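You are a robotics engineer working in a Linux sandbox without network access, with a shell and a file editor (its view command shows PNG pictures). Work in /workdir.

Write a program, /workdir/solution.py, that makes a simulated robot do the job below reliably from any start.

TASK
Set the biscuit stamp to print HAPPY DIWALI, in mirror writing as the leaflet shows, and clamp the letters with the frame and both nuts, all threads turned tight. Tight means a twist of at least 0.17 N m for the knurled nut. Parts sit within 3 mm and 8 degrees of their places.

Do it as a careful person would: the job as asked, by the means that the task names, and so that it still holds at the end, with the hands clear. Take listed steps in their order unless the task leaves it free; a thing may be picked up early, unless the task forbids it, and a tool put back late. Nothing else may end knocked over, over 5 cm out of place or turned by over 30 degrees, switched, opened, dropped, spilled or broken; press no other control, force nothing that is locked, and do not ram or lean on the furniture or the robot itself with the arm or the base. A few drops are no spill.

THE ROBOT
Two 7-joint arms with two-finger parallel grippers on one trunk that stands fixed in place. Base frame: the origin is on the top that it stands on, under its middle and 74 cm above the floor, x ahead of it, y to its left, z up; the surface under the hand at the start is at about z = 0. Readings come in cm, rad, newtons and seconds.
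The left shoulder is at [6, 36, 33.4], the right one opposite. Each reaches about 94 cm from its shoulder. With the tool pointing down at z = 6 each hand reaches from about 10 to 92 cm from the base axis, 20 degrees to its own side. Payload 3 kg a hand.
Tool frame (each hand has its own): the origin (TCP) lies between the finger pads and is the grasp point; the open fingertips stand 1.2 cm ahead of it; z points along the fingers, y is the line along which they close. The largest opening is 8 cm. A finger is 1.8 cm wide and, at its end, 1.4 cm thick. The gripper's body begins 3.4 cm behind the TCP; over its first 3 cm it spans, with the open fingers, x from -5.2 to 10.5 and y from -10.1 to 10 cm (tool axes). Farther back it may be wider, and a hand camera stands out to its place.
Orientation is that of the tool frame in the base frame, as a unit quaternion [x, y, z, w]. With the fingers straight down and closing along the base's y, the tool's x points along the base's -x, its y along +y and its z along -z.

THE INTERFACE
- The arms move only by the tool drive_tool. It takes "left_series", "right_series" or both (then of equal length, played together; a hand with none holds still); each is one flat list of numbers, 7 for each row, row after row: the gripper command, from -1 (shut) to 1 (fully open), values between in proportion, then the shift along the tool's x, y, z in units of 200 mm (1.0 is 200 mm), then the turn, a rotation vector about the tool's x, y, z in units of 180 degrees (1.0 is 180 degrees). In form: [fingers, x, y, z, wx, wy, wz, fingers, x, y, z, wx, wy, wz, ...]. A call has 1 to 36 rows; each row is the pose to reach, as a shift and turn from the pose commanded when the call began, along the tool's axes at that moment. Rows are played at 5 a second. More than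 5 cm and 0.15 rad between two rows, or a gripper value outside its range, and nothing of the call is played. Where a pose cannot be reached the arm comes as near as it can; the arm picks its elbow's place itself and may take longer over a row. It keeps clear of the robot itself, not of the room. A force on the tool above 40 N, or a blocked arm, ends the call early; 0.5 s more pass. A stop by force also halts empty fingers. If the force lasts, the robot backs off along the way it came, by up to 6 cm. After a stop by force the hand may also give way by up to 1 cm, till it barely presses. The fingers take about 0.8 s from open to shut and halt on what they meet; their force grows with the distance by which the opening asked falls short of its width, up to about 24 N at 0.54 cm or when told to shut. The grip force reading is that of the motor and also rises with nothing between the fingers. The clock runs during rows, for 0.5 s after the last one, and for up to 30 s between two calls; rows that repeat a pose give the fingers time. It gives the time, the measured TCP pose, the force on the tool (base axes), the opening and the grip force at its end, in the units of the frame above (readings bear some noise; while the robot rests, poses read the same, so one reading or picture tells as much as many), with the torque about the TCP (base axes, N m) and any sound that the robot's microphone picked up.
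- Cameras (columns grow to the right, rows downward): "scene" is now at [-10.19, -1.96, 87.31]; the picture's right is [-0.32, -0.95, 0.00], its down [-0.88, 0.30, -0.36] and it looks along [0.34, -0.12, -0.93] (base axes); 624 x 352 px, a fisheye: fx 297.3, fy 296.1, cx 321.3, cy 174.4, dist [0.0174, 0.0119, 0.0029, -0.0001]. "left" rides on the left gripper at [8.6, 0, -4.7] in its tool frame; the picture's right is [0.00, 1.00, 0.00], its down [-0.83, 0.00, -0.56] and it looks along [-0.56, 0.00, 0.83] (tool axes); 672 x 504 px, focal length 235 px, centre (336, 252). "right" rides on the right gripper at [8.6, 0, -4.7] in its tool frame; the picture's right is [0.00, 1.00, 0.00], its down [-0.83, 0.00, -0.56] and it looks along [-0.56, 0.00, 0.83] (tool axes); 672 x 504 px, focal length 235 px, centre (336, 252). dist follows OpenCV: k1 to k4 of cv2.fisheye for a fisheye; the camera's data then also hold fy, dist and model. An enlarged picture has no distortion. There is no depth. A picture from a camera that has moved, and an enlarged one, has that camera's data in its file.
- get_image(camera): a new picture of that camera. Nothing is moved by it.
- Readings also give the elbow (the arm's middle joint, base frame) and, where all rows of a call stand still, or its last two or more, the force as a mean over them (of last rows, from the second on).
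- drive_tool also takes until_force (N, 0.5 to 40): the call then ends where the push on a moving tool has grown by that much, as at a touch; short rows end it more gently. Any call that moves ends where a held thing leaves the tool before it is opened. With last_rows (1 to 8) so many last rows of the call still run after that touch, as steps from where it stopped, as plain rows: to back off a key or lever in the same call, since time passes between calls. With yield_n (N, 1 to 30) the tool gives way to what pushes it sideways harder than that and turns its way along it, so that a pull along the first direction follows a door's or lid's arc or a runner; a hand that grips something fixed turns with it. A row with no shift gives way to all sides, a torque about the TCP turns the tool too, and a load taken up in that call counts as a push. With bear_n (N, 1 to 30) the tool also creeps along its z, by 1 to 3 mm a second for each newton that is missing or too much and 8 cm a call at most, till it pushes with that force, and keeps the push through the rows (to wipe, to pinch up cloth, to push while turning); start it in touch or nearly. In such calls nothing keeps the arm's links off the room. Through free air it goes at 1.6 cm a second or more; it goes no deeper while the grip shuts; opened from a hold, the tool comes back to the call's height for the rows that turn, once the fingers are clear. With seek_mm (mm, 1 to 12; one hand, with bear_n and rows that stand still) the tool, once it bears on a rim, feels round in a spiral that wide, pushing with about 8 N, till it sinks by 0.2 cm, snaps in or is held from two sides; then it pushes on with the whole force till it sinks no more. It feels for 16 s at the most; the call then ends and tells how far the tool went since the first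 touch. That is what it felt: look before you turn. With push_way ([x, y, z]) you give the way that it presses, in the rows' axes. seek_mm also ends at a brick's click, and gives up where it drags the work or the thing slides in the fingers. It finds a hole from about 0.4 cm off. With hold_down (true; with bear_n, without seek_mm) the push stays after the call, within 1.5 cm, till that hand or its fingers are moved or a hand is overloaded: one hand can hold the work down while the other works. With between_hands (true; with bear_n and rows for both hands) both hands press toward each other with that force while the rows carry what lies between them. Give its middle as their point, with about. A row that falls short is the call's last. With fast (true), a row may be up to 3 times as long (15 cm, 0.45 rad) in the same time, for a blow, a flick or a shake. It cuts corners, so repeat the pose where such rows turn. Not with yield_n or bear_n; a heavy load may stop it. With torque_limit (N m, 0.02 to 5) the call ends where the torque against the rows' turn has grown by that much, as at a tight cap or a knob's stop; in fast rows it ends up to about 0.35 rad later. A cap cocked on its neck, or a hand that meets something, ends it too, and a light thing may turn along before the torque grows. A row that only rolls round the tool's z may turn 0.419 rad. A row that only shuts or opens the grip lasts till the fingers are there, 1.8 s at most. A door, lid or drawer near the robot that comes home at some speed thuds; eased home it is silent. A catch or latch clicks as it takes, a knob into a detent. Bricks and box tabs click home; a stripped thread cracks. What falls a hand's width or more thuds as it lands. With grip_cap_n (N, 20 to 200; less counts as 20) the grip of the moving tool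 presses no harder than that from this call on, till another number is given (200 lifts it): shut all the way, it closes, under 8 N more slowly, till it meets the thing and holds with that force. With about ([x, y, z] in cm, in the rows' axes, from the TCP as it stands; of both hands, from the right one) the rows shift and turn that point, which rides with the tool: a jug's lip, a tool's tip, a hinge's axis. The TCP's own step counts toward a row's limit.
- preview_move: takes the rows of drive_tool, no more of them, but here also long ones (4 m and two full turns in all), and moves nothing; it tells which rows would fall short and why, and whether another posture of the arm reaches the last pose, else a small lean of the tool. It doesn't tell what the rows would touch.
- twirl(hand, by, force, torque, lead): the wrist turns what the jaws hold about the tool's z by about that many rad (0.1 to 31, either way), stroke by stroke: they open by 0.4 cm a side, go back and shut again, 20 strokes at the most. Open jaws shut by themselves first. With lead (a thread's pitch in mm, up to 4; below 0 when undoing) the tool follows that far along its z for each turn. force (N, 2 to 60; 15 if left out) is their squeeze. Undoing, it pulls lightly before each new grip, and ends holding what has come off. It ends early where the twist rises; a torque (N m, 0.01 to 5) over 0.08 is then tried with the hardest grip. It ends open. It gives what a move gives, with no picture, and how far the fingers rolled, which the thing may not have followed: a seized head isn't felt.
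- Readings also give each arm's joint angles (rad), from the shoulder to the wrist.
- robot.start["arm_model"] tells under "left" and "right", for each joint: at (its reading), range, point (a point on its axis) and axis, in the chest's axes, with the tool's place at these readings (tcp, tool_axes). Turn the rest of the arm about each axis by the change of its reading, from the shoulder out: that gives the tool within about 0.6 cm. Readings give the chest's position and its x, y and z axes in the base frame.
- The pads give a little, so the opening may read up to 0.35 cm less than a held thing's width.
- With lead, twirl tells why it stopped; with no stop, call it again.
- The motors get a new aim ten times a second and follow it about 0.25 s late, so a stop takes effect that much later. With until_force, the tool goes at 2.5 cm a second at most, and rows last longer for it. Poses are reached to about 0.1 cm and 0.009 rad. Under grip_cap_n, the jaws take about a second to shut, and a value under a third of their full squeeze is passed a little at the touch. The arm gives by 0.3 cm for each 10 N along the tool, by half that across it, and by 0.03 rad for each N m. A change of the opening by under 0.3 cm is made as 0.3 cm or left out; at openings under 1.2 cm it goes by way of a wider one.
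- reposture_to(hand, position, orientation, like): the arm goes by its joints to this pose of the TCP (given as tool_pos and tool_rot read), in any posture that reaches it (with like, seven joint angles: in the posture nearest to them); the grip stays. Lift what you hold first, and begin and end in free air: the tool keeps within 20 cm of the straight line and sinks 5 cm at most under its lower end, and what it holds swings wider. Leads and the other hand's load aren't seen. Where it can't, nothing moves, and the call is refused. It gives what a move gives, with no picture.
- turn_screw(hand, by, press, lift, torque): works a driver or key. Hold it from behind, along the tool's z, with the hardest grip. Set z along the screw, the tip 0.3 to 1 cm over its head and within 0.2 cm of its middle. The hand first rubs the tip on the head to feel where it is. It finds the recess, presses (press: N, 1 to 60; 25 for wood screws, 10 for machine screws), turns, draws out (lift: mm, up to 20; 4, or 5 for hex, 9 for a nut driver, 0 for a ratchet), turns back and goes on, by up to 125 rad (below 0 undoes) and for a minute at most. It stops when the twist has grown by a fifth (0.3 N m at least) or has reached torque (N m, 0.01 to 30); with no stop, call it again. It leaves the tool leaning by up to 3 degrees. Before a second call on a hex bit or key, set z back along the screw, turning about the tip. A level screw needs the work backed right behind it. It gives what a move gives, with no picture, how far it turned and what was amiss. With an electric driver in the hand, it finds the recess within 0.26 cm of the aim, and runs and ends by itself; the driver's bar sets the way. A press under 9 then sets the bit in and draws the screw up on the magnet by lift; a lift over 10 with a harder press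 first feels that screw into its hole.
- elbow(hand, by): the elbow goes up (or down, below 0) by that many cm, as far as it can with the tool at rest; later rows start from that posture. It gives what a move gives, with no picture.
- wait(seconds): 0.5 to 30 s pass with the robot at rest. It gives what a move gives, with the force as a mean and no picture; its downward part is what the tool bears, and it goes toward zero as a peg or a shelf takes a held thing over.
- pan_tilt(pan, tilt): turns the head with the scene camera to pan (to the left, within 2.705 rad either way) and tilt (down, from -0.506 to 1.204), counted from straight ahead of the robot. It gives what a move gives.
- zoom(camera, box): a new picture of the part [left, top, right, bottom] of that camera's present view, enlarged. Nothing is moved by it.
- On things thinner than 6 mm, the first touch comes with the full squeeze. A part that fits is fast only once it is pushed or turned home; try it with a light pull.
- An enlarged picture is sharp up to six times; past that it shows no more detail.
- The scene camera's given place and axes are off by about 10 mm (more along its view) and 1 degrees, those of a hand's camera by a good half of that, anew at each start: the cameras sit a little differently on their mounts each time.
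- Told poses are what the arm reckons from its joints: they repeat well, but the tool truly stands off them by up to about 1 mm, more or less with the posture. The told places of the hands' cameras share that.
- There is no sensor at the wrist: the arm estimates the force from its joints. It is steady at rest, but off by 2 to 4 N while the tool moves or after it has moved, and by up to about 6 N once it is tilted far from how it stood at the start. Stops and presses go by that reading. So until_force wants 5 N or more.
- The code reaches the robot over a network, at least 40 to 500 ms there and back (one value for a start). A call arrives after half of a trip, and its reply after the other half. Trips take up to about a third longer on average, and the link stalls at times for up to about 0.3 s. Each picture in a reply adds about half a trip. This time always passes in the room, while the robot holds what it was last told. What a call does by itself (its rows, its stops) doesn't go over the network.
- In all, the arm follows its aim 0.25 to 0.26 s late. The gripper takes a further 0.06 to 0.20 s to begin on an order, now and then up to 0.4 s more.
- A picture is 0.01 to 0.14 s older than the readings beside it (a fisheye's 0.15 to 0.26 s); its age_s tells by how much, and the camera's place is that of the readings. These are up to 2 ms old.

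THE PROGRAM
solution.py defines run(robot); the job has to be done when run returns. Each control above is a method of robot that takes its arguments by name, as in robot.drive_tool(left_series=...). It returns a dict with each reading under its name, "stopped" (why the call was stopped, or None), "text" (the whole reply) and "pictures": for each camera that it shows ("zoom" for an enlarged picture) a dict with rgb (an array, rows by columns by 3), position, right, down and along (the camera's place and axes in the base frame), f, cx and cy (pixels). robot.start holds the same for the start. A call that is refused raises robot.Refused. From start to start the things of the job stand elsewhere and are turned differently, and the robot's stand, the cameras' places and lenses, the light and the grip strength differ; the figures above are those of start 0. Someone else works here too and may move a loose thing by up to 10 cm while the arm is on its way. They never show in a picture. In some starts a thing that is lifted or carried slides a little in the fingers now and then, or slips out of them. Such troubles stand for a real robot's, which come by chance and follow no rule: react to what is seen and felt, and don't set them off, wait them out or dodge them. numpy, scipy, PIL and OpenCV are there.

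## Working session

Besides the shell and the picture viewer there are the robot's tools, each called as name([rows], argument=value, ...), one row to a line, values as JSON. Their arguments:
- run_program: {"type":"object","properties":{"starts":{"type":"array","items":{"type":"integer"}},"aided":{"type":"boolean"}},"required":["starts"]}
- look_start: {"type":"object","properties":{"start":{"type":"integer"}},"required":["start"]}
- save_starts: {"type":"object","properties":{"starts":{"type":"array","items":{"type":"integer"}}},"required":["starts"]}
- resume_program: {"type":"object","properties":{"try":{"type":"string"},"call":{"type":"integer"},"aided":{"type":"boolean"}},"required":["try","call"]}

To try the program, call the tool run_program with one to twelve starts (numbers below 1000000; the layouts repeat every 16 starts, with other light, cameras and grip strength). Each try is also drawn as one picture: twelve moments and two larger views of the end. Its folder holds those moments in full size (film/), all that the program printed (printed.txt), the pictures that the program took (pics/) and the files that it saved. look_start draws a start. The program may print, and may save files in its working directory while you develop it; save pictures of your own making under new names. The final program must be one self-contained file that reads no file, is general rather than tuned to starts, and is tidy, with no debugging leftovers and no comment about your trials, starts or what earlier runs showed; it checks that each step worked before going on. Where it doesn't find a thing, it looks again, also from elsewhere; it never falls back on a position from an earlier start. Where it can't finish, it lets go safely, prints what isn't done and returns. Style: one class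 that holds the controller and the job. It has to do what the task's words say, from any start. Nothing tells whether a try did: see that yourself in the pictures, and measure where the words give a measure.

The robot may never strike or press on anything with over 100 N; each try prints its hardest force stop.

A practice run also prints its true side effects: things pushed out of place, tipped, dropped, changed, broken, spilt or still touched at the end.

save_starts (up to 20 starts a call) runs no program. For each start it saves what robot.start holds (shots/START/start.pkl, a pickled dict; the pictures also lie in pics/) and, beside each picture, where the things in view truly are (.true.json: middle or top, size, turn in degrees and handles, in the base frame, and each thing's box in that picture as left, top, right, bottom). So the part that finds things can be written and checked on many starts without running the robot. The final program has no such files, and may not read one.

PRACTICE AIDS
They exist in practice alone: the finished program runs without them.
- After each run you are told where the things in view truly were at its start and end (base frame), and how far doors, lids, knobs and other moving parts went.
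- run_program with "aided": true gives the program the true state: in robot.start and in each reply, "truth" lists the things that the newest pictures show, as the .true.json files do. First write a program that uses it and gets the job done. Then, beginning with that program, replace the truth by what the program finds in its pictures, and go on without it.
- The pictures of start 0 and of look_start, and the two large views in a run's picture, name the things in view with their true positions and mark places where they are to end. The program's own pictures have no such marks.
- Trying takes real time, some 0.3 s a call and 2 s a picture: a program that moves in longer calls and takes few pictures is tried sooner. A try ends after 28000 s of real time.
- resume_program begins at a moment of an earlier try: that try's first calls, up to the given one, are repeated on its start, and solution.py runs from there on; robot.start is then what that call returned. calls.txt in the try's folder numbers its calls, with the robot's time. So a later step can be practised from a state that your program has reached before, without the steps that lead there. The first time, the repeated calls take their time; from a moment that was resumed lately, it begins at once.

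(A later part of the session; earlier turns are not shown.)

```bash
cd /workdir; cat dev/src/c_parts.py dev/src/d_vision.py
```

```text
# ---------------------------------------------------------------- the things of the job

BLOCK_TOP = 2.4
POCKET_FLOOR = 1.8
STUD_TIP = 3.7
STUD_SPACING = 14.4
NUT_START = 3.4
NUT_HOME = 2.8
TILE_TOP = 2.4
TRAY_FLOOR = 0.4

# Where each part belongs in the block's frame, in the leaflet's order. A part's origin is the
# middle of its underside. A nut's stroke runs between the yaws that keep the fingers off the tiles.
TILE_SEATS = [Record(kind="tile", letter=letter,
                     place=level(((len(word) - 1) / 2 - k) * 1.76, row, POCKET_FLOOR))
              for word, row in (("HAPPY", 2.2), ("DIWALI", -2.2)) for k, letter in enumerate(word)]
FRAME_SEAT = Record(kind="frame", letter=None, place=level(0, 0, BLOCK_TOP))
NUT_SEATS = [Record(kind="nut", letter=None, place=level(side * STUD_SPACING / 2, 0, NUT_START),
                    stroke=np.array(yaws) * DEG) for side, yaws in ((1, (46, -20)), (-1, (200, 134)))]

# How far above its seat a part begins to be guided, and the shifts to try when it catches there.
ENTRY = {"tile": BLOCK_TOP - POCKET_FLOOR, "frame": 1.5, "nut": STUD_TIP - NUT_START}
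SEARCH_OFFSETS = [[(0, 0), (0.09, 0), (-0.09, 0)],
                  [(0, 0.08), (0, -0.08), (0.18, 0), (-0.18, 0)],
                  [(0.1, 0.1), (-0.1, 0.1), (-0.1, -0.1), (0.1, -0.1), (0.28, 0), (-0.28, 0)]]
RELEASE = 0.7
TIGHT = 0.2

# The mirrored letters, as the middle lines of their strokes.
STROKES = {
    "A": [[(-.49, -.6), (0, .6), (.49, -.6)], [(-.33, -.21), (.33, -.21)]],
    "D": [[(.4, -.6), (.4, .6), (-.08, .6), (-.45, .3), (-.45, -.3), (-.08, -.6), (.4, -.6)]],
    "E": [[(-.42, .6), (.39, .6), (.39, -.6), (-.42, -.6)], [(.39, 0), (-.3, 0)]],
    "H": [[(-.41, -.6), (-.41, .6)], [(.41, -.6), (.41, .6)], [(-.41, 0), (.41, 0)]],
    "I": [[(0, -.6), (0, .6)]],
    "L": [[(.39, .6), (.39, -.6), (-.42, -.6)]],
    "P": [[(.4, -.6), (.4, .6), (-.14, .6), (-.43, .42), (-.43, .1), (-.14, -.08), (.4, -.08)]],
    "T": [[(-.48, .6), (.48, .6)], [(0, .6), (0, -.6)]],
    "W": [[(-.54, .6), (-.29, -.6), (0, .25), (.29, -.6), (.54, .6)]],
    "Y": [[(-.47, .6), (0, 0), (.47, .6)], [(0, 0), (0, -.6)]]}


def stroke(start, end):
    heading = np.arctan2(end[1] - start[1], end[0] - start[0])
    angles = heading + np.pi * np.r_[1.5:2.6:1 / 3, 0.5:1.6:1 / 3]
    ring = 0.125 * np.c_[np.cos(angles), np.sin(angles)]
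    return prism(ring + np.repeat([end, start], 4, 0), 2.1, TILE_TOP)


def outline_model(parts, colour, step, facing=False):
    """Points along the edges of the parts; the colour channel is higher inside than outside."""
    points, along = [], []
    for low, high in parts:
        for a, b in zip(np.r_[low, high, low],
                        np.r_[np.roll(low, 1, 0), np.roll(high, 1, 0), high]):
            length = np.linalg.norm(b - a)
            count = max(round(length / step), int(length > 0.05))
            points += [a + (b - a) * (k + 0.5) / count for k in range(count)]
            along += [(b - a) / max(length, 0.05)] * count
    return Record(parts=parts, colour=colour, facing=facing, points=np.array(points),
                  along=np.array(along))


def tray_walls(half_x):
    return ([slab(half_x, 0.2, 0, 1.4, y=side * 11.3) for side in (1, -1)]
            + [slab(0.2, 11.5, 0, 1.4, x=side * (half_x - 0.2)) for side in (1, -1)]
            + [slab(half_x, 11.5, -1, TRAY_FLOOR)])


SOLIDS = {
    "tile": [slab(0.75, 1.2, 0, 0.58), slab(0.75, 0.95, 0.58, 2.1), slab(0.55, 0.72, 2.1, TILE_TOP)],
    "nut": [disc(1.25, 0, 1.05)],
    "frame": [slab(6.2, 1.14, 0, 0.4), slab(1.55, 0.44, 0.4, 1.4)] + [
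        part for side in (1, -1) for part in (slab(6.2, 0.47, 0, 0.4, y=side * 3.73),
                                              slab(0.425, 4.2, 0, 0.4, x=side * 5.775),
                                              slab(1.3, 1.5, 0, 0.4, x=side * 7.3))]}
OUTSIDES = {
    "tile": with_radius(np.vstack([skin(part, 1.0) for part in SOLIDS["tile"][:2]]), 0.0),
    "nut": with_radius(disc(1.25, 0, 1.05, sides=10).reshape(-1, 3), 0.0),
    "frame": with_radius(np.vstack([skin(part, 2.0)[::2] for part in SOLIDS["frame"]]), 0.0)}
BLOCK_SOLIDS = [slab(8.8, 4.6, 0, BLOCK_TOP)] + [
    slab(0.3, 0.3, BLOCK_TOP, STUD_TIP, x=seat.place[0, 3]) for seat in NUT_SEATS]
RAILS = [slab(0.45, 4.7, 0, 1.6, x=side * 3.05, y=5.65) for side in (1, -1)]
TRAYS = [Record(half=(half_x, 11.5), solids=tray_walls(half_x) + extras,
                outline=outline_model([slab(half_x - 0.1, 11.4, 1.3, 1.4)], "red", 0.4))
         for half_x, extras in ((9.25, []), (10.75, RAILS))]
LEAF = slab(21, 0.3, 0, 28.2)
LEAVES = [pose((0, side * 9.65, 0), (side * 20 * DEG, 0, 0)) for side in (1, -1)]
LEAFLET_PARTS = [carry(leaf, LEAF) for leaf in LEAVES]

RAIL_OUTLINE = outline_model(RAILS, "any", 0.4)
LEAFLET_OUTLINE = outline_model([carry(LEAVES[1], slab(21, 0.02, 0, 28.2))], "red", 1.0)
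BLOCK_OUTLINE = outline_model(BLOCK_SOLIDS[:1], "yellow", 0.25)
POCKET_OUTLINE = outline_model([slab(0.805, 1.24, BLOCK_TOP, BLOCK_TOP, *seat.place[:2, 3])
                                for seat in TILE_SEATS], "dark", 0.4, facing=True)
OUTLINES = {"tile": [outline_model(SOLIDS["tile"][:2], "any", 0.15)],
            "nut": [outline_model([disc(1.2, 0, 1.02)], "brass", 0.3),
                    outline_model([disc(0.33, 1.02, 1.02, sides=12)], "dark", 0.3)],
            "frame": [outline_model(SOLIDS["frame"], "teal", 0.3)]}
LETTERS = {letter: outline_model([stroke(a, b) for line in lines for a, b in zip(line, line[1:])],
                                 "red", 0.12) for letter, lines in STROKES.items()}

# The turns in which a part can come to rest, each with the degrees of yaw that look different.
RESTS = {"tile": [((0, 0, 0), 180), ((0, 90 * DEG, 0), 360), ((99 * DEG, 0, 0), 360),
                  ((np.pi, 0, 0), 180)],
         "nut": [((0, 0, 0), 10), ((90 * DEG, 0, 0), 360)]}


def outlines_of(thing):
    return OUTLINES[thing.kind] + ([LETTERS[thing.letter]] if thing.letter else [])


def corners_of(kind, place):
    return carry(place, np.vstack([part.reshape(-1, 3) for part in SOLIDS[kind]]))


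def middle_of(thing):
    corners = corners_of(thing.kind, thing.place)
    return (corners.min(0) + corners.max(0)) / 2


def boxes_of(kind, place):
    if kind == "nut":
        return np.vstack([boxes(place @ level(0, 0, 0, k * np.pi / 4), [slab(1.2, 0.5, 0, 1.05)])
                          for k in range(4)])
    return boxes(place, SOLIDS[kind])


def name_of(thing):
    return f"{thing.letter or ''} {thing.kind}".strip()


def pinch(yaw, pitch, height):
    """A tool over the origin with the lowest edge of its fingertips at that height."""
    lift = FINGER_HALF_WIDTH * abs(np.sin(pitch)) + 0.5 * np.cos(pitch)
    return raised(fingers_down(yaw, pitch), height + lift) @ pose((0, 0, 0.5 - FINGERTIP))


def grips_on(thing, square):
    """Ways to take a part: square to it, as its seat needs, or any that will move it."""
    pitches = (0, 10, -10, 20, -20, 30, -30, 40)
    if tilt_of(thing.place) < 30 * DEG:
        stand = thing.place
        yaws, heights = {"tile": ((0, 180) if square else range(0, 360, 15), (0.85, 1.15, 1.5)),
                         "nut": (range(0, 360, 15), (0.2, 0.55)),
                         "frame": ((90, 270) if square else (0, 90, 180, 270), (0.6,))}[thing.kind]
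        ways = [(yaw, pitch, 0, abs(pitch) / 20 + (thing.kind == "tile" and yaw % 90 > 0))
                for yaw, pitch in product(yaws, pitches)]
    elif square:
        return
    else:
        # A fallen part is best taken aslant from its top end, so that it can be stood up.
        heading = thing.place[:2, 2 if abs(thing.place[2, 2]) < 0.8 else 0]
        stand = level(*middle_of(thing)[:2], corners_of(thing.kind, thing.place)[:, 2].min(),
                      np.arctan2(heading[1], heading[0]))
        shift, heights = 0.5 * (thing.kind == "tile"), (0.2, 0.6)
        ways = [(180, 40, shift, 0), (0, -30, shift, 0)] + [
            (yaw, pitch, 0, 8 + abs(pitch) / 20) for yaw, pitch in product(range(0, 360, 30), pitches)]
    corners = corners_of(thing.kind, inverse(stand) @ thing.place)
    for (yaw, pitch, shift, cost), height, play in product(ways, heights, (1.0, 0.55)):
        tool = level(shift, 0) @ pinch(yaw * DEG, pitch * DEG, height)
        width = 2 * abs(corners[corners[:, 2] > height] @ tool[:3, 1]).max()
        place = thing.place
        if thing.kind == "nut" and stand is place:
            place = place @ level(0, 0, 0, yaw * DEG)
        yield Record(thing=thing, tool=stand @ tool, held=inverse(stand @ tool) @ place, width=width,
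                     opening=width + play, cost=cost + 1.5 * (height - heights[0] + 1 - play))


def seatings(seat):
    """The poses, in the block's frame, in which a part may go to its seat."""
    turns = [0, np.pi] if seat.letter in (None, "H", "I") else [0]
    start = seat.stroke[0] if seat.kind == "nut" else 0
    return [seat.place @ level(0, 0, 0, start + turn) for turn in turns]


# ---------------------------------------------------------------- seeing

# How far the pose of a thing that lies flat may be off its guess: shifts, then turns.
LYING = (0.4, 0.4, 0.02, 0.002, 0.002, 0.08)
SEARCH_SPOTS = list(product((15, 36, 57), (-42, 42, 0, -21, 21), (0,)))


def camera_of(picture):
    axes = Rotation.from_matrix(np.c_[picture["right"], picture["down"], picture["along"]])
    return Record(place=pose(picture["position"], axes.as_rotvec()), f=picture["f"],
                  centre=np.array([picture["cx"], picture["cy"]]) - 0.5,
                  size=picture["rgb"].shape[:2])


def camera_above(camera, middle, half, scale):
    """A camera at the same spot that looks straight down, with scale pixels to the cm."""
    place = pose(camera.place[:3, 3])
    place[:3, :3] = (0, -1, 0), (-1, 0, 0), (0, 0, -1)
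    size = (2 * np.broadcast_to(half, 2) * scale).astype(int)
    seen = carry(inverse(place), middle)
    return Record(place=place, f=scale * seen[2], centre=size[::-1] / 2 - scale * seen[:2],
                  size=tuple(size))


def lens_of(camera):
    return np.array([(camera.f, 0, camera.centre[0]), (0, camera.f, camera.centre[1]), (0, 0, 1)])


def warp(image, camera, onto):
    mapping = lens_of(camera) @ (inverse(camera.place) @ onto.place)[:3, :3]
    return cv2.warpPerspective(image, mapping @ np.linalg.inv(lens_of(onto)), onto.size[::-1],
                               flags=cv2.INTER_LINEAR | cv2.WARP_INVERSE_MAP,
                               borderMode=cv2.BORDER_REPLICATE)


def margins(size):
    """Each pixel's distance from the picture's border."""
    rows, columns = (np.minimum(np.arange(n), np.arange(n)[::-1]) for n in size)
    return np.minimum.outer(rows, columns).astype(np.float32)


def log_colours(rgb):
    return np.log(cv2.GaussianBlur(rgb.astype(np.float32), (0, 0), 0.8) + 6)


def tint_of(logs):
    """The tint of the green table top among these pixels, as red and blue over green."""
    tints = (logs[..., ::2] - logs[..., 1:2]).reshape(-1, 2)
    return np.median(tints[tints.sum(1) < np.percentile(tints.sum(1), 60)], 0)


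def view_of(camera, logs, table_tint):
    """A picture as channels that tell the materials from the table, whatever the light."""
    a, b = (logs[..., k] - logs[..., 1] - np.float32(tint) for k, tint in zip((0, 2), table_tint))
    return Record(**vars(camera), any=logs, red=a + b, teal=-a, yellow=-b, brass=-b - abs(a),
                  dark=-logs[..., 1], hidden=np.zeros(camera.size, np.uint8))


def pixels(camera, seen):
    """Where points given in the camera's own frame appear."""
    return seen[..., :2] / np.maximum(seen[..., 2:], 0.3) * camera.f + camera.centre


def project(camera, points):
    return pixels(camera, carry(inverse(camera.place), points))


def at_height(camera, pixel, z):
    ray = camera.place[:3, :3] @ np.r_[(pixel - camera.centre) / camera.f, 1]
    return camera.place[:3, 3] + ray * (z - camera.place[2, 3]) / min(ray[2], -1e-3)


def sample(image, spots, mode=cv2.INTER_LINEAR):
    return cv2.remap(image, spots.astype(np.float32), None, mode, borderMode=cv2.BORDER_REPLICATE)


def paint(camera, parts, seen):
    """The silhouette of parts whose pose in the camera's frame is seen."""
    mask = np.zeros(camera.size, np.uint8)
    for part in parts:
        corners = carry(seen, part.reshape(-1, 3))
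        if corners[:, 2].max() > 0.5:
            hull = cv2.convexHull(np.round(pixels(camera, corners) * 16).astype(np.int32))
            cv2.fillConvexPoly(mask, hull, 1, shift=4)
    return mask


def hide(view, parts, place, margin):
    mask = paint(view, parts, inverse(view.place) @ place)
    view.hidden |= cv2.dilate(mask, np.ones((2 * margin + 1,) * 2, np.uint8))


def shows(view, point):
    column, row = project(view, point).astype(int)
    return 0 <= row < view.size[0] and 0 <= column < view.size[1] and not view.hidden[row, column]


def edge_field(image):
    """Edges as vectors of the doubled angle, so that dark on light and light on dark agree."""
    image = cv2.GaussianBlur(image.astype(np.float32), (0, 0), 1.0)
    slope = (cv2.Sobel(image, cv2.CV_32F, 1, 0) + 1j * cv2.Sobel(image, cv2.CV_32F, 0, 1)) / 8
    square = np.atleast_3d(slope ** 2).mean(2)
    return np.dstack([square.real, square.imag]).astype(np.float32), abs(square)[..., None]


def match(view, image, parts, places, reach, scale, faint=0.02):
    """Slides each pose up to reach cm and ranks them by how much of the outline is seen."""
    corners = np.vstack([carry(place, np.vstack(parts).reshape(-1, 3)) for place in places])
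    z = np.median(corners[:, 2])
    spots = corners + (corners - view.place[:3, 3]) * (corners[:, 2:] - z) / (
        view.place[2, 3] - corners[:, 2:])
    middle, half = (spots.min(0) + spots.max(0)) / 2, np.ptp(spots, axis=0)[:2] / 2 + 4 / scale
    small, large = (camera_above(view, middle, half + extra, scale) for extra in (0, reach))
    shrink = view.f / np.linalg.norm(middle - view.place[:3, 3]) / scale
    field, strength = edge_field(
        warp(cv2.GaussianBlur(image.astype(np.float32), (0, 0), 0.4 * shrink), view, large))
    clear = warp(margins(view.size) * (view.hidden == 0), view, large)[..., None] > 2
    field = (field * clear / (strength + faint ** 2)).astype(np.float32)
    ranked = []
    for place in places:
        template, strength = edge_field(paint(small, parts, inverse(small.place) @ place))
        _, score, _, spot = cv2.minMaxLoc(cv2.matchTemplate(field, template, cv2.TM_CCORR))
        shift = (small.centre + spot - large.centre)[::-1] / -scale
        ranked.append((score / strength.sum(), level(*shift) @ place))
    return sorted(ranked, key=lambda entry: -entry[0])


def find_edges(view, outline, seen, reach):
    """For the model's points on its silhouette: the normal, the edge found along it, a weight."""
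    points = carry(seen, outline.points)
    spots = pixels(view, points)
    along = pixels(view, points + 0.01 * outline.along @ seen[:3, :3].T) - spots
    along /= np.maximum(np.linalg.norm(along, axis=1, keepdims=True), 1e-9)
    normals = along[:, ::-1] * (1, -1)
    sides = sample(paint(view, outline.parts, seen),
                   spots[:, None] + normals[:, None] * [[-1.8], [1.8]], cv2.INTER_NEAREST)
    normals *= np.where(sides[:, :1] > sides[:, 1:], 1, -1)
    keep = ((sides[:, 0] != sides[:, 1]) & (points[:, 2] > 1)
            & ((spots > 3) & (spots < np.array(view.size[::-1]) - 4)).all(1)
            & (sample(view.hidden, spots[None], cv2.INTER_NEAREST)[0] == 0))
    if outline.facing:
        toward = inverse(seen)[:3, 3] - outline.points
        keep &= (np.cross(outline.along, (0, 0, 1)) * toward).sum(1) > 0.3
    spots, along, normals = spots[keep], along[keep], normals[keep]
    if not keep.any():
        return outline.points[keep], normals, np.zeros(0), np.zeros(0)
    steps = np.arange(-reach - 1, reach + 2.0)
    profile = np.mean([sample(getattr(view, outline.colour),
                              (spots + k * along)[:, None] + normals[:, None] * steps[:, None])
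                       for k in (-1.5, 0, 1.5)], 0)
    slope = (profile[:, :-2] - profile[:, 2:]) / 2
    slope = np.sqrt((slope ** 2).mean(2)) if slope.ndim == 3 else np.maximum(slope, 0)
    best = np.clip((slope * np.exp(-0.5 * (steps[1:-1] / reach) ** 2)).argmax(1), 1, 2 * reach - 1)
    before, peak, after = (slope[np.arange(len(best)), best + k] for k in (-1, 0, 1))
    fine = np.clip(0.5 * (before - after) / np.minimum(before - 2 * peak + after, -1e-6), -1, 1)
    return (outline.points[keep], normals, (spots * normals).sum(1) + steps[best + 1] + fine,
            np.clip((peak - 0.008) / 0.025, 0, 1))


def fit(views, outlines, seen, spread, reaches, start=None):
    """Finds the unknowns of seen(unknowns, view), each zero give or take its spread, that lay
    the outlines on the pictures' edges. Also gives the share of the outlines that then fits."""
    spread = np.asarray(spread, float)
    unknowns = np.zeros(len(spread)) if start is None else start
    for reach in reaches:
        found = [(view, find_edges(view, outline, seen(unknowns, view), reach))
                 for view in views for outline in outlines]
        weights = np.concatenate([edges[3] for _, edges in found])
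        if len(weights) < 8:
            return unknowns, 0.0

        def misses(values):
            return np.concatenate([(pixels(view, carry(seen(values, view), points)) * normals).sum(1)
                                   - edges for view, (points, normals, edges, _) in found])

        miss = misses(unknowns)
        slopes = np.stack([misses(unknowns + nudge) - miss
                           for nudge in np.diag(spread / 100)], 1) * 100
        step, noise = np.zeros(len(spread)), max(0.5, reach / 6)
        for slack in (3, 2, 1, 1, 1):
            trust = weights / (1 + ((miss + slopes @ step) / (slack * noise)) ** 2) / (2 * noise) ** 2
            step = np.linalg.solve(slopes.T @ (slopes * trust[:, None]) + np.eye(len(spread)),
                                   -slopes.T @ (trust * miss) - unknowns / spread)
        unknowns, miss = unknowns + step * spread, miss + slopes @ step
    return unknowns, float(np.mean(weights * (abs(miss) < 1.5)))


def refine(view, outlines, place, spread, reach, pivot=None):
    """Fits one pose, by shifts and turns about the pivot, to edges up to reach cm away."""
    pivot = pose(place[:3, 3]) if pivot is None else pivot

    def moved(values):
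        return pivot @ pose(values[:3], values[3:]) @ inverse(pivot) @ place

    widest = reach * view.f / np.linalg.norm(place[:3, 3] - view.place[:3, 3])
    reaches = np.geomspace(max(widest, 4), 3, 5).round().astype(int)
    values, quality = fit([view], outlines, lambda values, _: inverse(view.place) @ moved(values),
                          spread, reaches)
    return moved(values), quality


def facing(view, outline, place):
    """The pose or its half turn, whichever the outline fits better."""
    return max((place, place @ level(0, 0, 0, np.pi)),
               key=lambda turn: refine(view, [outline], turn, LYING, 0.2)[1])


def blobs(mask, joining):
    """Pixels (column, row) of each patch of the mask, bridging gaps of that many pixels."""
    joined = cv2.dilate(mask.astype(np.uint8), np.ones((joining, joining), np.uint8))
    count, labels = cv2.connectedComponents(joined)
    return [np.c_[columns, rows][labels[rows, columns] == k] for k in range(1, count)]


def letter_templates():
    camera = Record(f=64e3, centre=np.array([79.5, 79.5]), size=(160, 160))
    names = list(product(LETTERS, np.arange(0, 360, 5) * DEG))
    return names, np.array([cv2.resize(
        paint(camera, LETTERS[letter].parts, level(0, 0, 1e3, yaw)).astype(np.float32), (40, 40),
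        interpolation=cv2.INTER_AREA) for letter, yaw in names])


TEMPLATE_NAMES, TEMPLATES = letter_templates()
TEMPLATE_PIXEL = 1 / 16


def read_letter(view, top):
    """The letter of an upright tile with its top near that point, its pose and the likeness."""
    ticks = np.arange(-24.5, 25) * TEMPLATE_PIXEL
    grid = top + np.stack(np.meshgrid(ticks, ticks, [0]), -1)[:, :, 0]
    patch = np.clip(sample(view.red, project(view, grid)) * 2.5 - 1.1, 0, 1)
    sight = top - view.place[:3, 3]
    flank = 0.26 * sight[:2] / sight[2] / TEMPLATE_PIXEL
    templates = np.max([np.roll(TEMPLATES, np.round(flank * share).astype(int), (2, 1))
                        for share in (0, 0.5, 1)], 0).reshape(-1, 1600)
    windows = np.lib.stride_tricks.sliding_window_view(patch, (40, 40)).reshape(-1, 1600)
    shared = templates @ windows.T
    likeness = shared / ((templates ** 2).sum(1)[:, None] + (windows ** 2).sum(1) - shared)
    best, window = np.unravel_index(likeness.argmax(), likeness.shape)
    letter, yaw = TEMPLATE_NAMES[best]
    shift = (np.array(divmod(window, 11))[::-1] - 5) * TEMPLATE_PIXEL
    return letter, level(*top[:2] + shift, top[2] - TILE_TOP, yaw), likeness.max()


def resting_poses(view, kind, pixel, floor):
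    """The ways in which a part can lie on that floor with its coloured portion at the pixel."""
    anchor = (0, 0, 2.25 if kind == "tile" else 0.5)
    places = []
    for turn, yaws in RESTS[kind]:
        rest = raised(pose(turn=turn), floor - corners_of(kind, pose(turn=turn))[:, 2].min())
        for yaw in range(0, yaws, 10):
            place = level(0, 0, 0, yaw * DEG) @ rest
            point = carry(place, anchor)
            places.append(pose(at_height(view, pixel, point[2]) - point) @ place)
    return places


def settle(view, kind, letter, places, reach):
    """The thing that fits best from these guesses. From close by, it may also be found leaning."""
    thing = Record(kind=kind, letter=letter, quality=-1,
                   close=np.linalg.norm(places[0][:3, 3] - view.place[:3, 3]) < 20)
    for place in places:
        place, quality = refine(view, outlines_of(thing), place, LYING, reach)
        quality -= 0.1 * (tilt_of(place) > 1)
        if quality > thing.quality:
            thing.place, thing.quality = place, quality
    thing.dbg = (round(thing.quality, 2),)
    if thing.close or kind == "frame":
        spread = (0.4, 0.4, 0.4 if thing.close else 0.02, 0.15, 0.15, 0.1)
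        place, quality = refine(view, outlines_of(thing), thing.place, spread, 2 * reach)
        thing.dbg += (round(quality, 2),)
        if quality > thing.quality + 0.15 or kind == "frame":
            thing.place, thing.quality = place, quality
    return thing
```

```bash
cd /workdir; cat dev/src/e_motion.py
```

```text
# ---------------------------------------------------------------- the robot at work

class Stamper:
    """The controller and the job. A step that goes wrong raises RuntimeError."""

    def __init__(self, robot):
        self.robot = robot
        self.readings = robot.start
        self.arms = []
        for name in HANDS:
            model = robot.start["arm_model"][name]
            arm = Record(name=name, limits=np.array(model["range"]), load=None, opening=8.0,
                         shoulder=np.add(model["point"][1], robot.start["chest position"]),
                         signs=np.resize([np.sign(model["axis"][0][2]), 1], 7), parked=False)
            arm.aim = self.tool(arm)
            self.arms.append(arm)
        self.mounts = {name: np.eye(4) for name in (*HANDS, "scene")}
        self.tints = {}
        self.calibrated = False
        self.block = self.leaflet = None
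        self.trays, self.things, self.seated, self.tight = [], [], [], []
        self.walls = np.array([[0, -52], [68, 52]], float)
        self.cloth = np.zeros((0, 16))
        self.bare, self.unseen, self.lost_at = None, [], None

    # ------------------------------------------------------------ readings

    def read(self, arm, what):
        return np.array(self.readings[f"{arm.name}_{what}"], float)

    def tool(self, arm):
        return pose(self.read(arm, "tool_pos"),
                    Rotation.from_quat(self.read(arm, "tool_rot")).as_rotvec())

    def joints(self, arm):
        return self.read(arm, "joint angles")

    def width(self, arm):
        return float(self.read(arm, "gripper_width"))

    def other(self, arm):
        return self.arms[arm is self.arms[0]]

    # ------------------------------------------------------------ short moves

    def drive(self, arm, rows, **options):
        """Plays (opening, pose) rows and tells whether the call was stopped."""
        series = []
        for opening, goal in rows:
            series += [opening / 4 - 1, *(inverse(arm.aim) @ goal)[:3, 3] / 20,
                       *turn_between(arm.aim, goal) / np.pi]
        self.readings = self.robot.drive_tool(
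            **{f"{arm.name}_series": [float(value) for value in series]}, **options)
        arm.opening, arm.aim = rows[-1]
        arm.parked = False
        stopped = self.readings["stopped"]
        distance, angle = apart(arm.aim, self.tool(arm))
        if stopped or distance > 0.6 or angle > 0.05:
            arm.aim = self.tool(arm)
            if not stopped:
                raise RuntimeError(f"the {arm.name} hand fell short of its aim")
        self.check_load(arm)
        return bool(stopped)

    def check_load(self, arm):
        if arm.load and self.width(arm) < 0.3:
            name, arm.load, self.lost_at = name_of(arm.load), None, self.tool(arm)[:3, 3]
            raise RuntimeError(f"the {name} slipped out of the {arm.name} hand")

    def line(self, arm, goal, opening, step):
        distance, angle = apart(arm.aim, goal)
        count = int(min(max(distance / step, angle / 0.1), 32)) + 1
        shift, turn = goal[:3, 3] - arm.aim[:3, 3], turn_between(arm.aim, goal)
        opening = arm.opening if opening is None else opening
        return [(opening, pose(shift * k / count) @ arm.aim @ pose(turn=turn * k / count))
                for k in range(1, count + 1)]

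    def move(self, arm, goal, opening=None, step=1.5, rest=1):
        rows = self.line(arm, goal, opening, step)
        if self.drive(arm, rows + rows[-1:] * rest):
            raise RuntimeError(f"the {arm.name} hand was stopped: {self.readings['stopped']}")

    def feel(self, arm, goal, step=0.45, force=7.0):
        """Goes toward the goal and tells whether it touched something on the way."""
        return self.drive(arm, self.line(arm, goal, None, step), until_force=force)

    def set_fingers(self, arm, opening):
        self.drive(arm, [(opening, arm.aim)])

    def true_up(self, arm, goal):
        """The aim that brings the tool to the goal, given how it now misses its aim."""
        miss = arm.aim[:3, 3] - self.tool(arm)[:3, 3]
        return pose(miss) @ goal @ pose(turn=turn_between(self.tool(arm), arm.aim))

    # ------------------------------------------------------------ obstacles

    def body_balls(self, arm, joints=None):
        frames = link_frames(arm, self.joints(arm) if joints is None else joints)
        return np.vstack([arm_balls(arm, frames)[0],
                          riding(frames[-1], rough_hand_balls(arm.opening))[0]])

    def tall_obstacles(self):
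        (_, right), (front, left) = self.walls
        found = [boxes(np.eye(4), [slab(50, 150, 0, 150, x=front + 50),
                                   slab(150, 50, 0, 150, y=right - 50),
                                   slab(150, 50, 0, 150, y=left + 50), slab(150, 150, -50, 0)]),
                 boxes(np.eye(4), MAST, 1), boxes(np.eye(4), MAST_FOOT, 4.5), self.cloth]
        if self.leaflet is not None:
            found += [boxes(self.leaflet @ leaf, [LEAF]) for leaf in LEAVES]
        return np.vstack(found)

    def low_obstacles(self, without=()):
        found = [boxes(level(*arm.shoulder[:2]), ARM_FOOT, 2) for arm in self.arms]
        found += [boxes(tray.place, tray.solids) for tray in self.trays]
        if self.block is not None:
            found.append(boxes(self.block, BLOCK_SOLIDS))
        for thing in self.things:
            if not among(thing, without):
                found.append(boxes_of(thing.kind, thing.place))
        found += [boxes_of(seat.kind, self.block @ seat.place) for seat in self.seated]
        return np.vstack(found)

    def obstacles(self, without=()):
        return np.vstack([self.tall_obstacles(), self.low_obstacles(without)])

    def room_for_hand(self, tools, opening, obstacles):
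        balls = hand_balls(opening)
        return gap(np.array([carry_balls(tool, balls) for tool in tools]), obstacles, 1.5)

    def room_for_arm(self, arm, joints, obstacles, beside, opening=None):
        """Room around the links in each posture; with an opening, around the hand as well."""
        frames = link_frames(arm, joints)
        hand = rough_hand_balls(opening or 3.0)
        if arm.load and opening is not None:
            hand = np.vstack([hand, carry_balls(arm.load.held, OUTSIDES[arm.load.kind])])
        hand = riding(frames[-1], hand)
        links = arm_balls(arm, frames, range(1, 6))
        whole = np.concatenate([links, hand], 1)
        room = np.minimum(gap(links if opening is None else whole, obstacles),
                          gap(whole, ball_boxes(beside)))
        outer = np.concatenate([arm_balls(arm, frames, (4, 5)), hand], 1)[:, :, None]
        inner = arm_balls(arm, frames, (0, 1))[:, None]
        own = np.linalg.norm(outer[..., :3] - inner[..., :3], axis=3) - outer[..., 3] - inner[..., 3]
        return np.minimum(room, own.min((1, 2)))

    # ------------------------------------------------------------ long moves

    def posture(self, arm, stops, obstacles, beside=None):
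        """The best posture from which the tool can go through these poses, or None."""
        if beside is None:
            beside = self.body_balls(self.other(arm), self.other(arm).rest)
        chain, cost = None, 0
        for stop in stops:
            joints = solve_arm(arm, stop)
            if not len(joints):
                return None
            if chain is None:
                chain = first = joints[np.argsort(awkwardness(arm, joints))[:160:2]]
                cost = 0.08 * abs(first - self.joints(arm)).sum(1)
            else:
                roll = turn_between(tool_of(arm, chain[0]), stop)[2] * arm.signs[6]
                steps = abs(chain[:, None] + np.eye(7)[6] * roll - joints) * (0.3, 1, 0.3, 1, 1, 1, 2)
                chain = joints[steps.sum(2).argmin(1)]
                cost = cost + np.where(steps.max(2).min(1) < 0.45, 0, np.inf)
            room = self.room_for_arm(arm, chain, obstacles, beside)
            cost = cost + np.where(room > 1.0, awkwardness(arm, chain) + 0.3 * (3 - room),
                                   np.inf) / len(stops)
            if not np.isfinite(cost).any():
                return None
        return Record(arm=arm, stops=stops, joints=first[cost.argmin()], cost=cost.min())

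    def route(self, arm, goal, refused):
        """Postures to pass on the way to the goal, each leg a straight line of the joints."""
        obstacles, beside = self.obstacles(), self.body_balls(self.other(arm))
        opening = self.width(arm)

        def free(one, two):
            share = np.linspace(0, 1, 8 + int(abs(two - one).max() * 14))[:, None]
            joints = one + share * (two - one)
            room = self.room_for_arm(arm, joints, obstacles, beside, opening)
            path = link_frames(arm, joints)[-1][1]
            needed = np.minimum(np.minimum(room[0] + 8 * share, room[-1] + 8 * (1 - share)) - 0.2, 1.8)
            return ((room >= needed[:, 0]).all() and (tuple(one.round(1)), tuple(two)) not in refused
                    and np.linalg.norm(path - path[0] - share * (path[-1] - path[0]), axis=1).max() < 17
                    and path[:, 2].min() > min(path[0, 2], path[-1, 2]) - 4)

        nodes = [self.joints(arm), goal]
        if free(*nodes):
            return [goal]
        for end, shift in product(nodes[:2], ((0, 0, 5), (0, 0, 14), (-6, 0, 10), (8, 0, 8))):
            joints = solve_arm(arm, pose(shift) @ tool_of(arm, end))
            if len(joints):
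                nodes.append(joints[abs(joints - end).sum(1).argmin()])
        for x, y, yaw in product((30, 40), (8, 28), (60, 180, 300)):
            via = level(x, y * np.sign(arm.shoulder[1]), 24) @ fingers_down(yaw * DEG)
            found = self.posture(arm, [via], obstacles, beside)
            nodes += [found.joints] if found else []
        nodes = nodes[:2] + [node for node in nodes[2:] + [arm.rest]
                             if self.room_for_arm(arm, node, obstacles, beside, opening)[0] > 1]
        fringe, reached = [(0.0, 0.0, [0])], set()
        while fringe:
            fringe.sort(key=lambda entry: -entry[0])
            _, cost, path = fringe.pop()
            if path[-1] in reached or len(path) > 1 and not free(nodes[path[-2]], nodes[path[-1]]):
                continue
            if path[-1] == 1:
                return [nodes[k] for k in path[1:]]
            reached.add(path[-1])
            for k in set(range(len(nodes))) - reached:
                far = cost + 1 + abs(nodes[k] - nodes[path[-1]]).max()
                fringe.append((far + abs(nodes[k] - goal).max(), far, path + [k]))
        raise RuntimeError(f"no free way for the {arm.name} arm")

    def swing(self, arm, goal):
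        refused = set()
        while len(refused) < 6:
            for joints in self.route(arm, goal, refused):
                tool = tool_of(arm, joints)
                try:
                    self.readings = self.robot.reposture_to(
                        hand=arm.name, position=tool[:3, 3].tolist(), like=joints.tolist(),
                        orientation=Rotation.from_matrix(tool[:3, :3]).as_quat().tolist())
                except self.robot.Refused:
                    refused.add((tuple(self.joints(arm).round(1)), tuple(joints)))
                    break
                arm.aim, arm.parked = self.tool(arm) if self.readings["stopped"] else tool, False
                self.check_load(arm)
                if self.readings["stopped"]:
                    raise RuntimeError(f"the {arm.name} arm was stopped: {self.readings['stopped']}")
            else:
                return
        raise RuntimeError(f"the {arm.name} arm can't get there")

    def park(self, arm):
        if not arm.parked:
            self.swing(arm, arm.rest)
            arm.parked = True

    def travel(self, plan):
        """Brings the planned arm to its first stop, with the other arm out of the way."""
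        self.park(self.other(plan.arm))
        self.swing(plan.arm, plan.joints)

    def rise(self):
        """Takes both hands straight up and back, before anything is known of the table."""
        for arm in self.arms:
            rest = level(40, arm.shoulder[1], 38) @ fingers_down(np.pi)
            joints = solve_arm(arm, rest)
            arm.rest = joints[awkwardness(arm, joints).argmin()]
            self.move(arm, raised(arm.aim, max(38 - arm.aim[2, 3], 0)), step=4, rest=0)
            self.move(arm, level(40, *arm.aim[1:3, 3]) @ pose(turn=turn_between(np.eye(4), arm.aim)),
                      step=4, rest=0)
        for arm in self.arms:
            self.park(arm)
```

```bash
cd /workdir; cat dev/src/f_perceive.py
```

```text
    # ------------------------------------------------------------ pictures

    def scene_view(self):
        """The whole table from above, pieced together from enlarged views of the head camera."""
        for arm in self.arms:
            self.park(arm)
        whole = self.robot.get_image(camera="scene")["pictures"]["scene"]
        head = camera_of(whole)
        head.place = self.mounts["scene"] @ head.place
        above = camera_above(head, (39, 0, 0), (38, 60), 14)
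        total, weight = 0, 1e-6
        for x, y in product((18, 48), (39, 13, -13, -39)):
            seen = carry(inverse(head.place), (x, y, 0))
            off_axis = np.hypot(*seen[:2])
            spot = head.centre + head.f * np.arctan2(off_axis, seen[2]) * seen[:2] / off_axis
            corner = np.clip(spot - 54, 0, np.array(head.size[::-1]) - 108).astype(int).tolist()
            picture = self.robot.zoom(camera="scene", box=corner + [k + 108 for k in corner])
            camera = camera_of(picture["pictures"]["zoom"])
            camera.place = self.mounts["scene"] @ camera.place
            share = warp(margins(camera.size), camera, above)[..., None]
            total = total + share * warp(log_colours(picture["pictures"]["zoom"]["rgb"]), camera, above)
            weight = weight + share
        logs, covered = (total / weight).astype(np.float32), weight[..., 0] > 3
        view = view_of(above, logs, self.tints.setdefault("scene", tint_of(logs[covered])))
        view.hidden |= ~covered
        hide(view, MAST[2:] + [disc(5, 0, 5)], np.eye(4), 4)
        for arm in self.arms:
            hide(view, ARM_FOOT, level(*arm.shoulder[:2]), 1)
            for *point, radius in self.body_balls(arm):
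                size = radius * view.f / (view.place[2, 3] - point[2])
                cv2.circle(view.hidden, project(view, point).astype(int).tolist(), int(size), 1, -1)
        return view

    def hand_view(self, arm, point, span):
        """A picture from the hand, enlarged to show span cm to each side of the point."""
        seen = carry(inverse(self.tool(arm) @ HAND_CAMERA @ self.mounts[arm.name]), point)
        half = HAND_PICTURE / 2 / np.clip(HAND_PICTURE[1] / 2 / HAND_FOCUS * seen[2] / span, 1, 5)
        spot = np.clip(HAND_PICTURE / 2 + HAND_FOCUS * seen[:2] / seen[2], half, HAND_PICTURE - half)
        box = np.r_[spot - half, spot + half].round().astype(int).tolist()
        picture = self.robot.zoom(camera=arm.name, box=box)["pictures"]["zoom"]
        camera, logs = camera_of(picture), log_colours(picture["rgb"])
        camera.place = camera.place @ self.mounts[arm.name]
        if arm.name not in self.tints:
            spots = project(camera, self.bare)
            spots = spots[((spots > 0) & (spots < camera.size[::-1])).all(1)]
            self.tints[arm.name] = tint_of(sample(logs, spots[None]))
        view = view_of(camera, logs, self.tints[arm.name])
        hide(view, finger_parts(self.width(arm)), self.tool(arm), int(view.f / 70))
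        if self.leaflet is not None:
            hide(view, [carry(leaf, slab(21.4, 0.3, 0, 12)) for leaf in LEAVES], self.leaflet, 3)
        return view

    def vantage(self, arms, point, yaws, distance):
        """Takes a hand to where its camera looks at the point; gives that arm, or None."""
        obstacles, plans = self.obstacles(), []
        for arm, yaw, pitch in product(arms, yaws, (0, 20 * DEG)):
            tool = fingers_down(yaw * DEG, pitch)
            tool[:3, 3] = point - carry(tool @ HAND_CAMERA, (0, 0, distance))
            if self.room_for_hand([tool], 8, obstacles)[0] > 1:
                plans.append(self.posture(arm, [tool], obstacles))
        plan = cheapest(plans)
        if plan:
            self.travel(plan)
            self.move(plan.arm, plan.stops[0], 7.0)
            return plan.arm

    def calibrate(self, arm):
        """Finds how the hand's camera sits, from views of the block."""
        views, block = [], self.block
        self.mounts[arm.name] = np.eye(4)
        for yaw, aside in ((90, 0), (180, 5), (180, -5), (270, 0)):
            middle = carry(block, (0, 0, BLOCK_TOP))
            if self.vantage([arm], middle + (0, aside, 0), [yaw], 17):
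                views.append(self.hand_view(arm, middle, 12))

        def seen(values, view):
            return inverse(view.place @ pose(values[:3], values[3:6])) @ block @ pose(
                values[6:9], values[9:])

        if len(views) < 3:
            raise RuntimeError(f"the {arm.name} hand can't look at the block")
        spread = (0.5, 0.5, 0.5, 0.015, 0.015, 0.015, 1.5, 1.5, 0.01, 0.001, 0.001, 0.03)
        values, _ = fit(views, [BLOCK_OUTLINE], seen, spread, (70, 50, 40, 30, 16, 8))
        values, quality = fit(views, [BLOCK_OUTLINE, POCKET_OUTLINE], seen, spread, (6, 4, 3, 3), values)
        note("calibrate", arm.name, values, quality)
        if quality < 0.6:
            raise RuntimeError(f"the block doesn't show where expected to the {arm.name} hand")
        self.mounts[arm.name] = pose(values[:3], values[3:6])
        self.block = block @ pose(values[6:9], values[9:])

    def calibrate_head(self, view, block_seen):
        """Corrects the head camera by the block, which the hands have measured."""
        error = self.block @ inverse(block_seen)
        if apart(self.block, block_seen)[0] < 4:
            place = error @ view.place
            values, _ = fit([view], [BLOCK_OUTLINE], lambda values, _: inverse(
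                place @ pose(values[:3], values[3:])) @ self.block, (1, 1, 1.5, 0.015, 0.015, 0.015),
                            (8, 4, 3))
            self.mounts["scene"] = (place @ pose(values[:3], values[3:]) @ inverse(view.place)
                                    @ self.mounts["scene"])

    # ------------------------------------------------------------ finding things

    def find_large(self, view, image, outline, near, yaws, least):
        places = [level(*near, 0, yaw * DEG) for yaw in yaws]
        score, place = match(view, image, outline.parts, places, (28, 48), 2.5)[0]
        self.dbg.append(score)
        return refine(view, [outline], place, LYING, 1.2)[0] if score > least else None

    def find_furnishings(self, view):
        """Finds the walls, the leaflet, the trays, the block and the cloth in a scene view."""
        self.dbg = []
        table = (abs(view.red) < 0.1) & (view.teal > -0.3) & (view.hidden == 0)
        rows, columns = np.flatnonzero(table.mean(1) > 0.2), np.flatnonzero(table.mean(0) > 0.1)
        self.walls = np.array([at_height(view, np.array(pixel), 0)[:2] for pixel in (
            (columns[-1] - 14, rows[-1]), (columns[0], rows[0] + 14))])
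        self.bare = np.array([at_height(view, pixel[::-1] * 20, 0)
                              for pixel in np.argwhere(table[::20, ::20])])
        self.leaflet = self.find_large(view, view.red, LEAFLET_OUTLINE, (58, 0),
                                       range(-126, -53, 2), 0.15)
        if self.leaflet is not None:
            hide(view, LEAFLET_PARTS, self.leaflet, 3)
        self.trays, rest = [], Record(**{**vars(view), "hidden": view.hidden.copy()})
        for tray in TRAYS:
            place = self.find_large(rest, view.red, tray.outline, (36, 0), range(-180, 0, 3), 0.35)
            if place is not None:
                hide(rest, tray.solids, place, 8)
                self.trays.append(Record(**vars(tray), place=facing(view, RAIL_OUTLINE, place)))
        wood = (view.teal < -0.2) & (view.yellow > 0.2)
        block = self.find_large(view, wood, BLOCK_OUTLINE, (36, 0), range(-180, 0, 3), 0.5)
        if block is None:
            raise RuntimeError("the stamp block isn't to be seen")
        if not self.seated:
            block = facing(view, POCKET_OUTLINE, block)
        elif apart(block, self.block)[1] > np.pi / 2:
            block = block @ level(0, 0, 0, np.pi)
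        self.block = block
        checks = (wood & (view.red < 0.25) & (view.brass < 0.2) & (view.hidden == 0)
                  & (paint(view, [slab(10, 6, 0, 5)], inverse(view.place) @ block) == 0))
        checks = cv2.morphologyEx(checks.astype(np.uint8), cv2.MORPH_OPEN, np.ones((5, 5), np.uint8))
        self.cloth = np.zeros((0, 16))
        for blob in blobs(checks, 70):
            ring = np.float32([at_height(view, pixel, 1.5)[:2] for pixel in cv2.convexHull(blob)[:, 0]])
            middle, size, angle = cv2.minAreaRect(ring)
            if cv2.contourArea(ring) > 30 and (middle < self.walls[1] - 3).all():
                self.cloth = np.vstack([self.cloth, boxes(level(*middle, 0, angle * DEG), [
                    slab(size[0] / 2 + 1, size[1] / 2 + 1, -5, 6)], 4)])

    def floor_under(self, point):
        if (abs(carry(inverse(self.block), point)[:2]) < (8.8, 4.6)).all():
            return BLOCK_TOP
        return TRAY_FLOOR * any((abs(carry(inverse(tray.place), point)[:2]) < tray.half).all()
                                for tray in self.trays)

    def on_floor(self, view, pixel, height):
        """The point at this pixel that is that far above whatever lies beneath it."""
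        for floor in (BLOCK_TOP, TRAY_FLOOR, 0):
            point = at_height(view, pixel, floor + height)
            if self.floor_under(point) >= floor:
                break
        return point

    def identify(self, view, kind, mask, pixel):
        """The part of that kind whose colour shows at the pixel, or None."""
        if kind == "frame":
            point = self.on_floor(view, pixel, 0.9)
            ranked = match(view, mask, SOLIDS[kind],
                           [level(*point, yaw * DEG) for yaw in range(0, 180, 4)], 5, 4)
            thing = settle(view, kind, None, [ranked[0][1]], 0.6)
            return thing if thing.quality > 0.5 else None
        choices = []
        if kind == "tile":
            letter, place, likeness = read_letter(view, self.on_floor(view, pixel, TILE_TOP))
            if likeness > 0.55:
                choices.append(settle(view, kind, letter, [place], 0.15))
                choices[0].dbg += (round(float(likeness), 2),)
                if choices[0].quality > 0.62:
                    return choices[0]
        places = resting_poses(view, kind, pixel, self.floor_under(self.on_floor(view, pixel, 0.8)))
        ranked = match(view, mask if kind == "nut" else view.any, OUTLINES[kind][0].parts,
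                       places, 0.6, 12)
        upright = next(place for _, place in ranked if tilt_of(place) < 0.1)
        choices.append(settle(view, kind, None, [upright] + [place for _, place in ranked[:4]], 0.2))
        choices[-1].dbg += ("m", round(float(ranked[0][0]), 2), [c.dbg for c in choices[:-1]])
        thing = max(choices, key=lambda thing: thing.quality + 0.1 * bool(thing.letter))
        return thing if thing.quality > 0.3 else None

    def find_things(self, view, wanted):
        """The tiles, the nuts and the frame that the view shows at wanted points."""
        found, scale = [], view.f / view.place[2, 3]
        for kind, mask, least, most in (("tile", view.red > 0.62, 0.04, 2.5),
                                        ("nut", view.brass > 0.2, 1.2, 12),
                                        ("frame", view.teal > 0.22, 15, 200)):
            for blob in blobs(mask & (view.hidden == 0), int(scale * (0.15 if kind == "nut" else 0.5))):
                pixel = (blob.min(0) + blob.max(0)) / 2
                point = self.on_floor(view, pixel, 1.5)
                sides = [at_height(view, pixel + step, point[2]) - point for step in np.eye(2)]
                if least < len(blob) * np.linalg.norm(np.cross(*sides)) < most and wanted(point):
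                    found.append(self.identify(view, kind, mask, pixel))
        return [thing for thing in found if thing]

    def hide_seated(self, view):
        margin = int(0.2 * view.f / np.linalg.norm(view.place[:3, 3] - self.block[:3, 3]))
        for seat in self.seated:
            hide(view, SOLIDS[seat.kind], self.block @ seat.place, margin)
            if seat.kind == "nut":
                hide(view, SOLIDS["nut"], raised(self.block @ seat.place, NUT_HOME - NUT_START), margin)

    def update_things(self, view, wanted):
        """Brings the list of loose things up to date for the wanted points of the view."""
        self.hide_seated(view)
        found, kept = self.find_things(view, wanted), []
        for thing in self.things:
            if wanted(middle_of(thing)) and shows(view, middle_of(thing)):
                again = settle(view, thing.kind, thing.letter, [thing.place], 0.4)
                again.quality -= 0.1
                found += [again] * int(again.quality > 0.5)
            else:
                kept.append(thing)
        self.things = []
        for thing in sorted(found, key=lambda thing: -thing.quality - 0.2 * bool(thing.letter)) + kept:
            if not any(thing.kind == known.kind and np.linalg.norm(
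                    (middle_of(thing) - middle_of(known))[:2]) < (20 if thing.kind == "frame" else 1.3)
                       for known in self.things):
                self.things.append(thing)

    def survey(self):
        view = self.scene_view()
        self.unseen = [spot for spot in SEARCH_SPOTS if not shows(view, spot)]
        self.find_furnishings(view)
        self.update_things(view, lambda point: ((point[:2] > self.walls[0] + 1)
                                                & (point[:2] < self.walls[1] - 1)).all())
        note("survey", self)
        return view

    def look_around(self, arm, point, span):
        view = self.hand_view(arm, point, span)
        for tray in self.trays:
            rim = carry(tray.place, tray.outline.points)
            near = np.linalg.norm(rim - point, axis=1) < 9
            if near.sum() > 20:
                stretch = Record(**{**vars(tray.outline), "points": tray.outline.points[near],
                                    "along": tray.outline.along[near]})
                place, quality = refine(view, [stretch], tray.place,
                                        (0.2, 0.2, 0.001, 0.001, 0.001, 0.005), 0.4)
                note("tray", place[:2, 3] - tray.place[:2, 3], quality)
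                tray.place = place if quality > 0.4 else tray.place
        self.update_things(view, lambda spot: np.linalg.norm((spot - point)[:2]) < span)
        note("look", self, arm, point, span)

    def search(self, enough):
        """Looks over the table with the hands, from two sides, until enough() holds."""
        spots = sorted(SEARCH_SPOTS, key=lambda spot: spot not in self.unseen)
        if self.lost_at is not None:
            first = (*self.lost_at[:2], 0)
            spots = [first] + sorted(spots, key=lambda spot: np.linalg.norm(np.subtract(spot, first)))
        tours = [(spot, side) for group in (spots[:3], spots[3:]) for side in (0, 1) for spot in group]
        for spot, side in tours:
            yaws = np.array((0, 45, 90, 315)) * np.sign(spot[1] or 1) * -1 + 180 * side
            arm = self.vantage(self.arms, np.array(spot, float), yaws, 25)
            if arm:
                self.look_around(arm, np.array(spot, float), 15)
                if enough():
                    return

    def locate_block(self, arm, point):
        """Measures the block anew with the hand's camera; gives the view."""
        view = self.hand_view(arm, point, 9)
        bare = Record(**{**vars(view), "hidden": view.hidden.copy()})
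        self.hide_seated(bare)
        if arm.load:
            hide(bare, SOLIDS[arm.load.kind], self.tool(arm) @ arm.load.held, int(view.f / 50))
        rough, _ = refine(bare, [BLOCK_OUTLINE], self.block, LYING, 1.0)
        rough = level(*rough[:2, 3], 0, yaw_of(rough))
        block, quality = refine(bare, [BLOCK_OUTLINE, POCKET_OUTLINE], rough,
                                (0.2, 0.2, 0.03, 0.002, 0.002, 0.02), 0.15)
        note("block", self, block, quality)
        if quality < 0.5:
            raise RuntimeError("the block isn't where it was")
        self.block = block
        return view

    def measure_load(self, arm):
        """Measures how the part sits in the fingers, in case it has slid."""
        load, tool = arm.load, self.tool(arm)
        view = self.hand_view(arm, carry(tool @ load.held, (0, 0, 0.6)), 9 if load.kind == "frame" else 2.5)
        spread = (0.08, 0.05, 0.08, 0.01, 0.03, 0.02)
        best, quality = refine(view, outlines_of(load), tool @ load.held, spread, 0.25, tool)
        first = quality
        for down, pitch in product((-0.4, 0, 0.4, 0.8), (0, 0.25, -0.25)) if quality < 0.75 else ():
            guess = tool @ pose((0, 0, down), (0, pitch, 0)) @ load.held
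            place, other = refine(view, outlines_of(load), guess, np.multiply(spread, 2.5), 0.4, tool)
            if other > quality + 0.05:
                best, quality = place, other
        note("load", self, arm, inverse(tool) @ best, first, quality)
        if quality < 0.4:
            raise RuntimeError(f"the {name_of(load)} doesn't sit well in the fingers")
        load.held = inverse(tool) @ best

    def seen_offset(self, view, seat):
        """How far above its seat a part appears to be, or None if it doesn't show there."""
        outlines = [LETTERS[seat.letter]] if seat.letter else OUTLINES[seat.kind]
        tries = [refine(view, outlines, raised(self.block @ seat.place, up),
                        (0.03, 0.03, 0.3, 0.005, 0.005, 0.02), 0.25) for up in (0, -0.6, 0.6)]
        place, quality = max(tries, key=lambda entry: entry[1])
        note("seen", name_of(seat), (inverse(self.block @ seat.place) @ place)[:3, 3], quality)
        return (inverse(self.block @ seat.place) @ place)[2, 3] if quality > 0.5 else None

    def check_seats(self, view, seats):
        for seat in seats:
            offset = self.seen_offset(view, seat)
            if offset is None or offset > 0.25:
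                self.seated = [other for other in self.seated if other is not seat]
                raise RuntimeError(f"the {name_of(seat)} isn't in its place")
```

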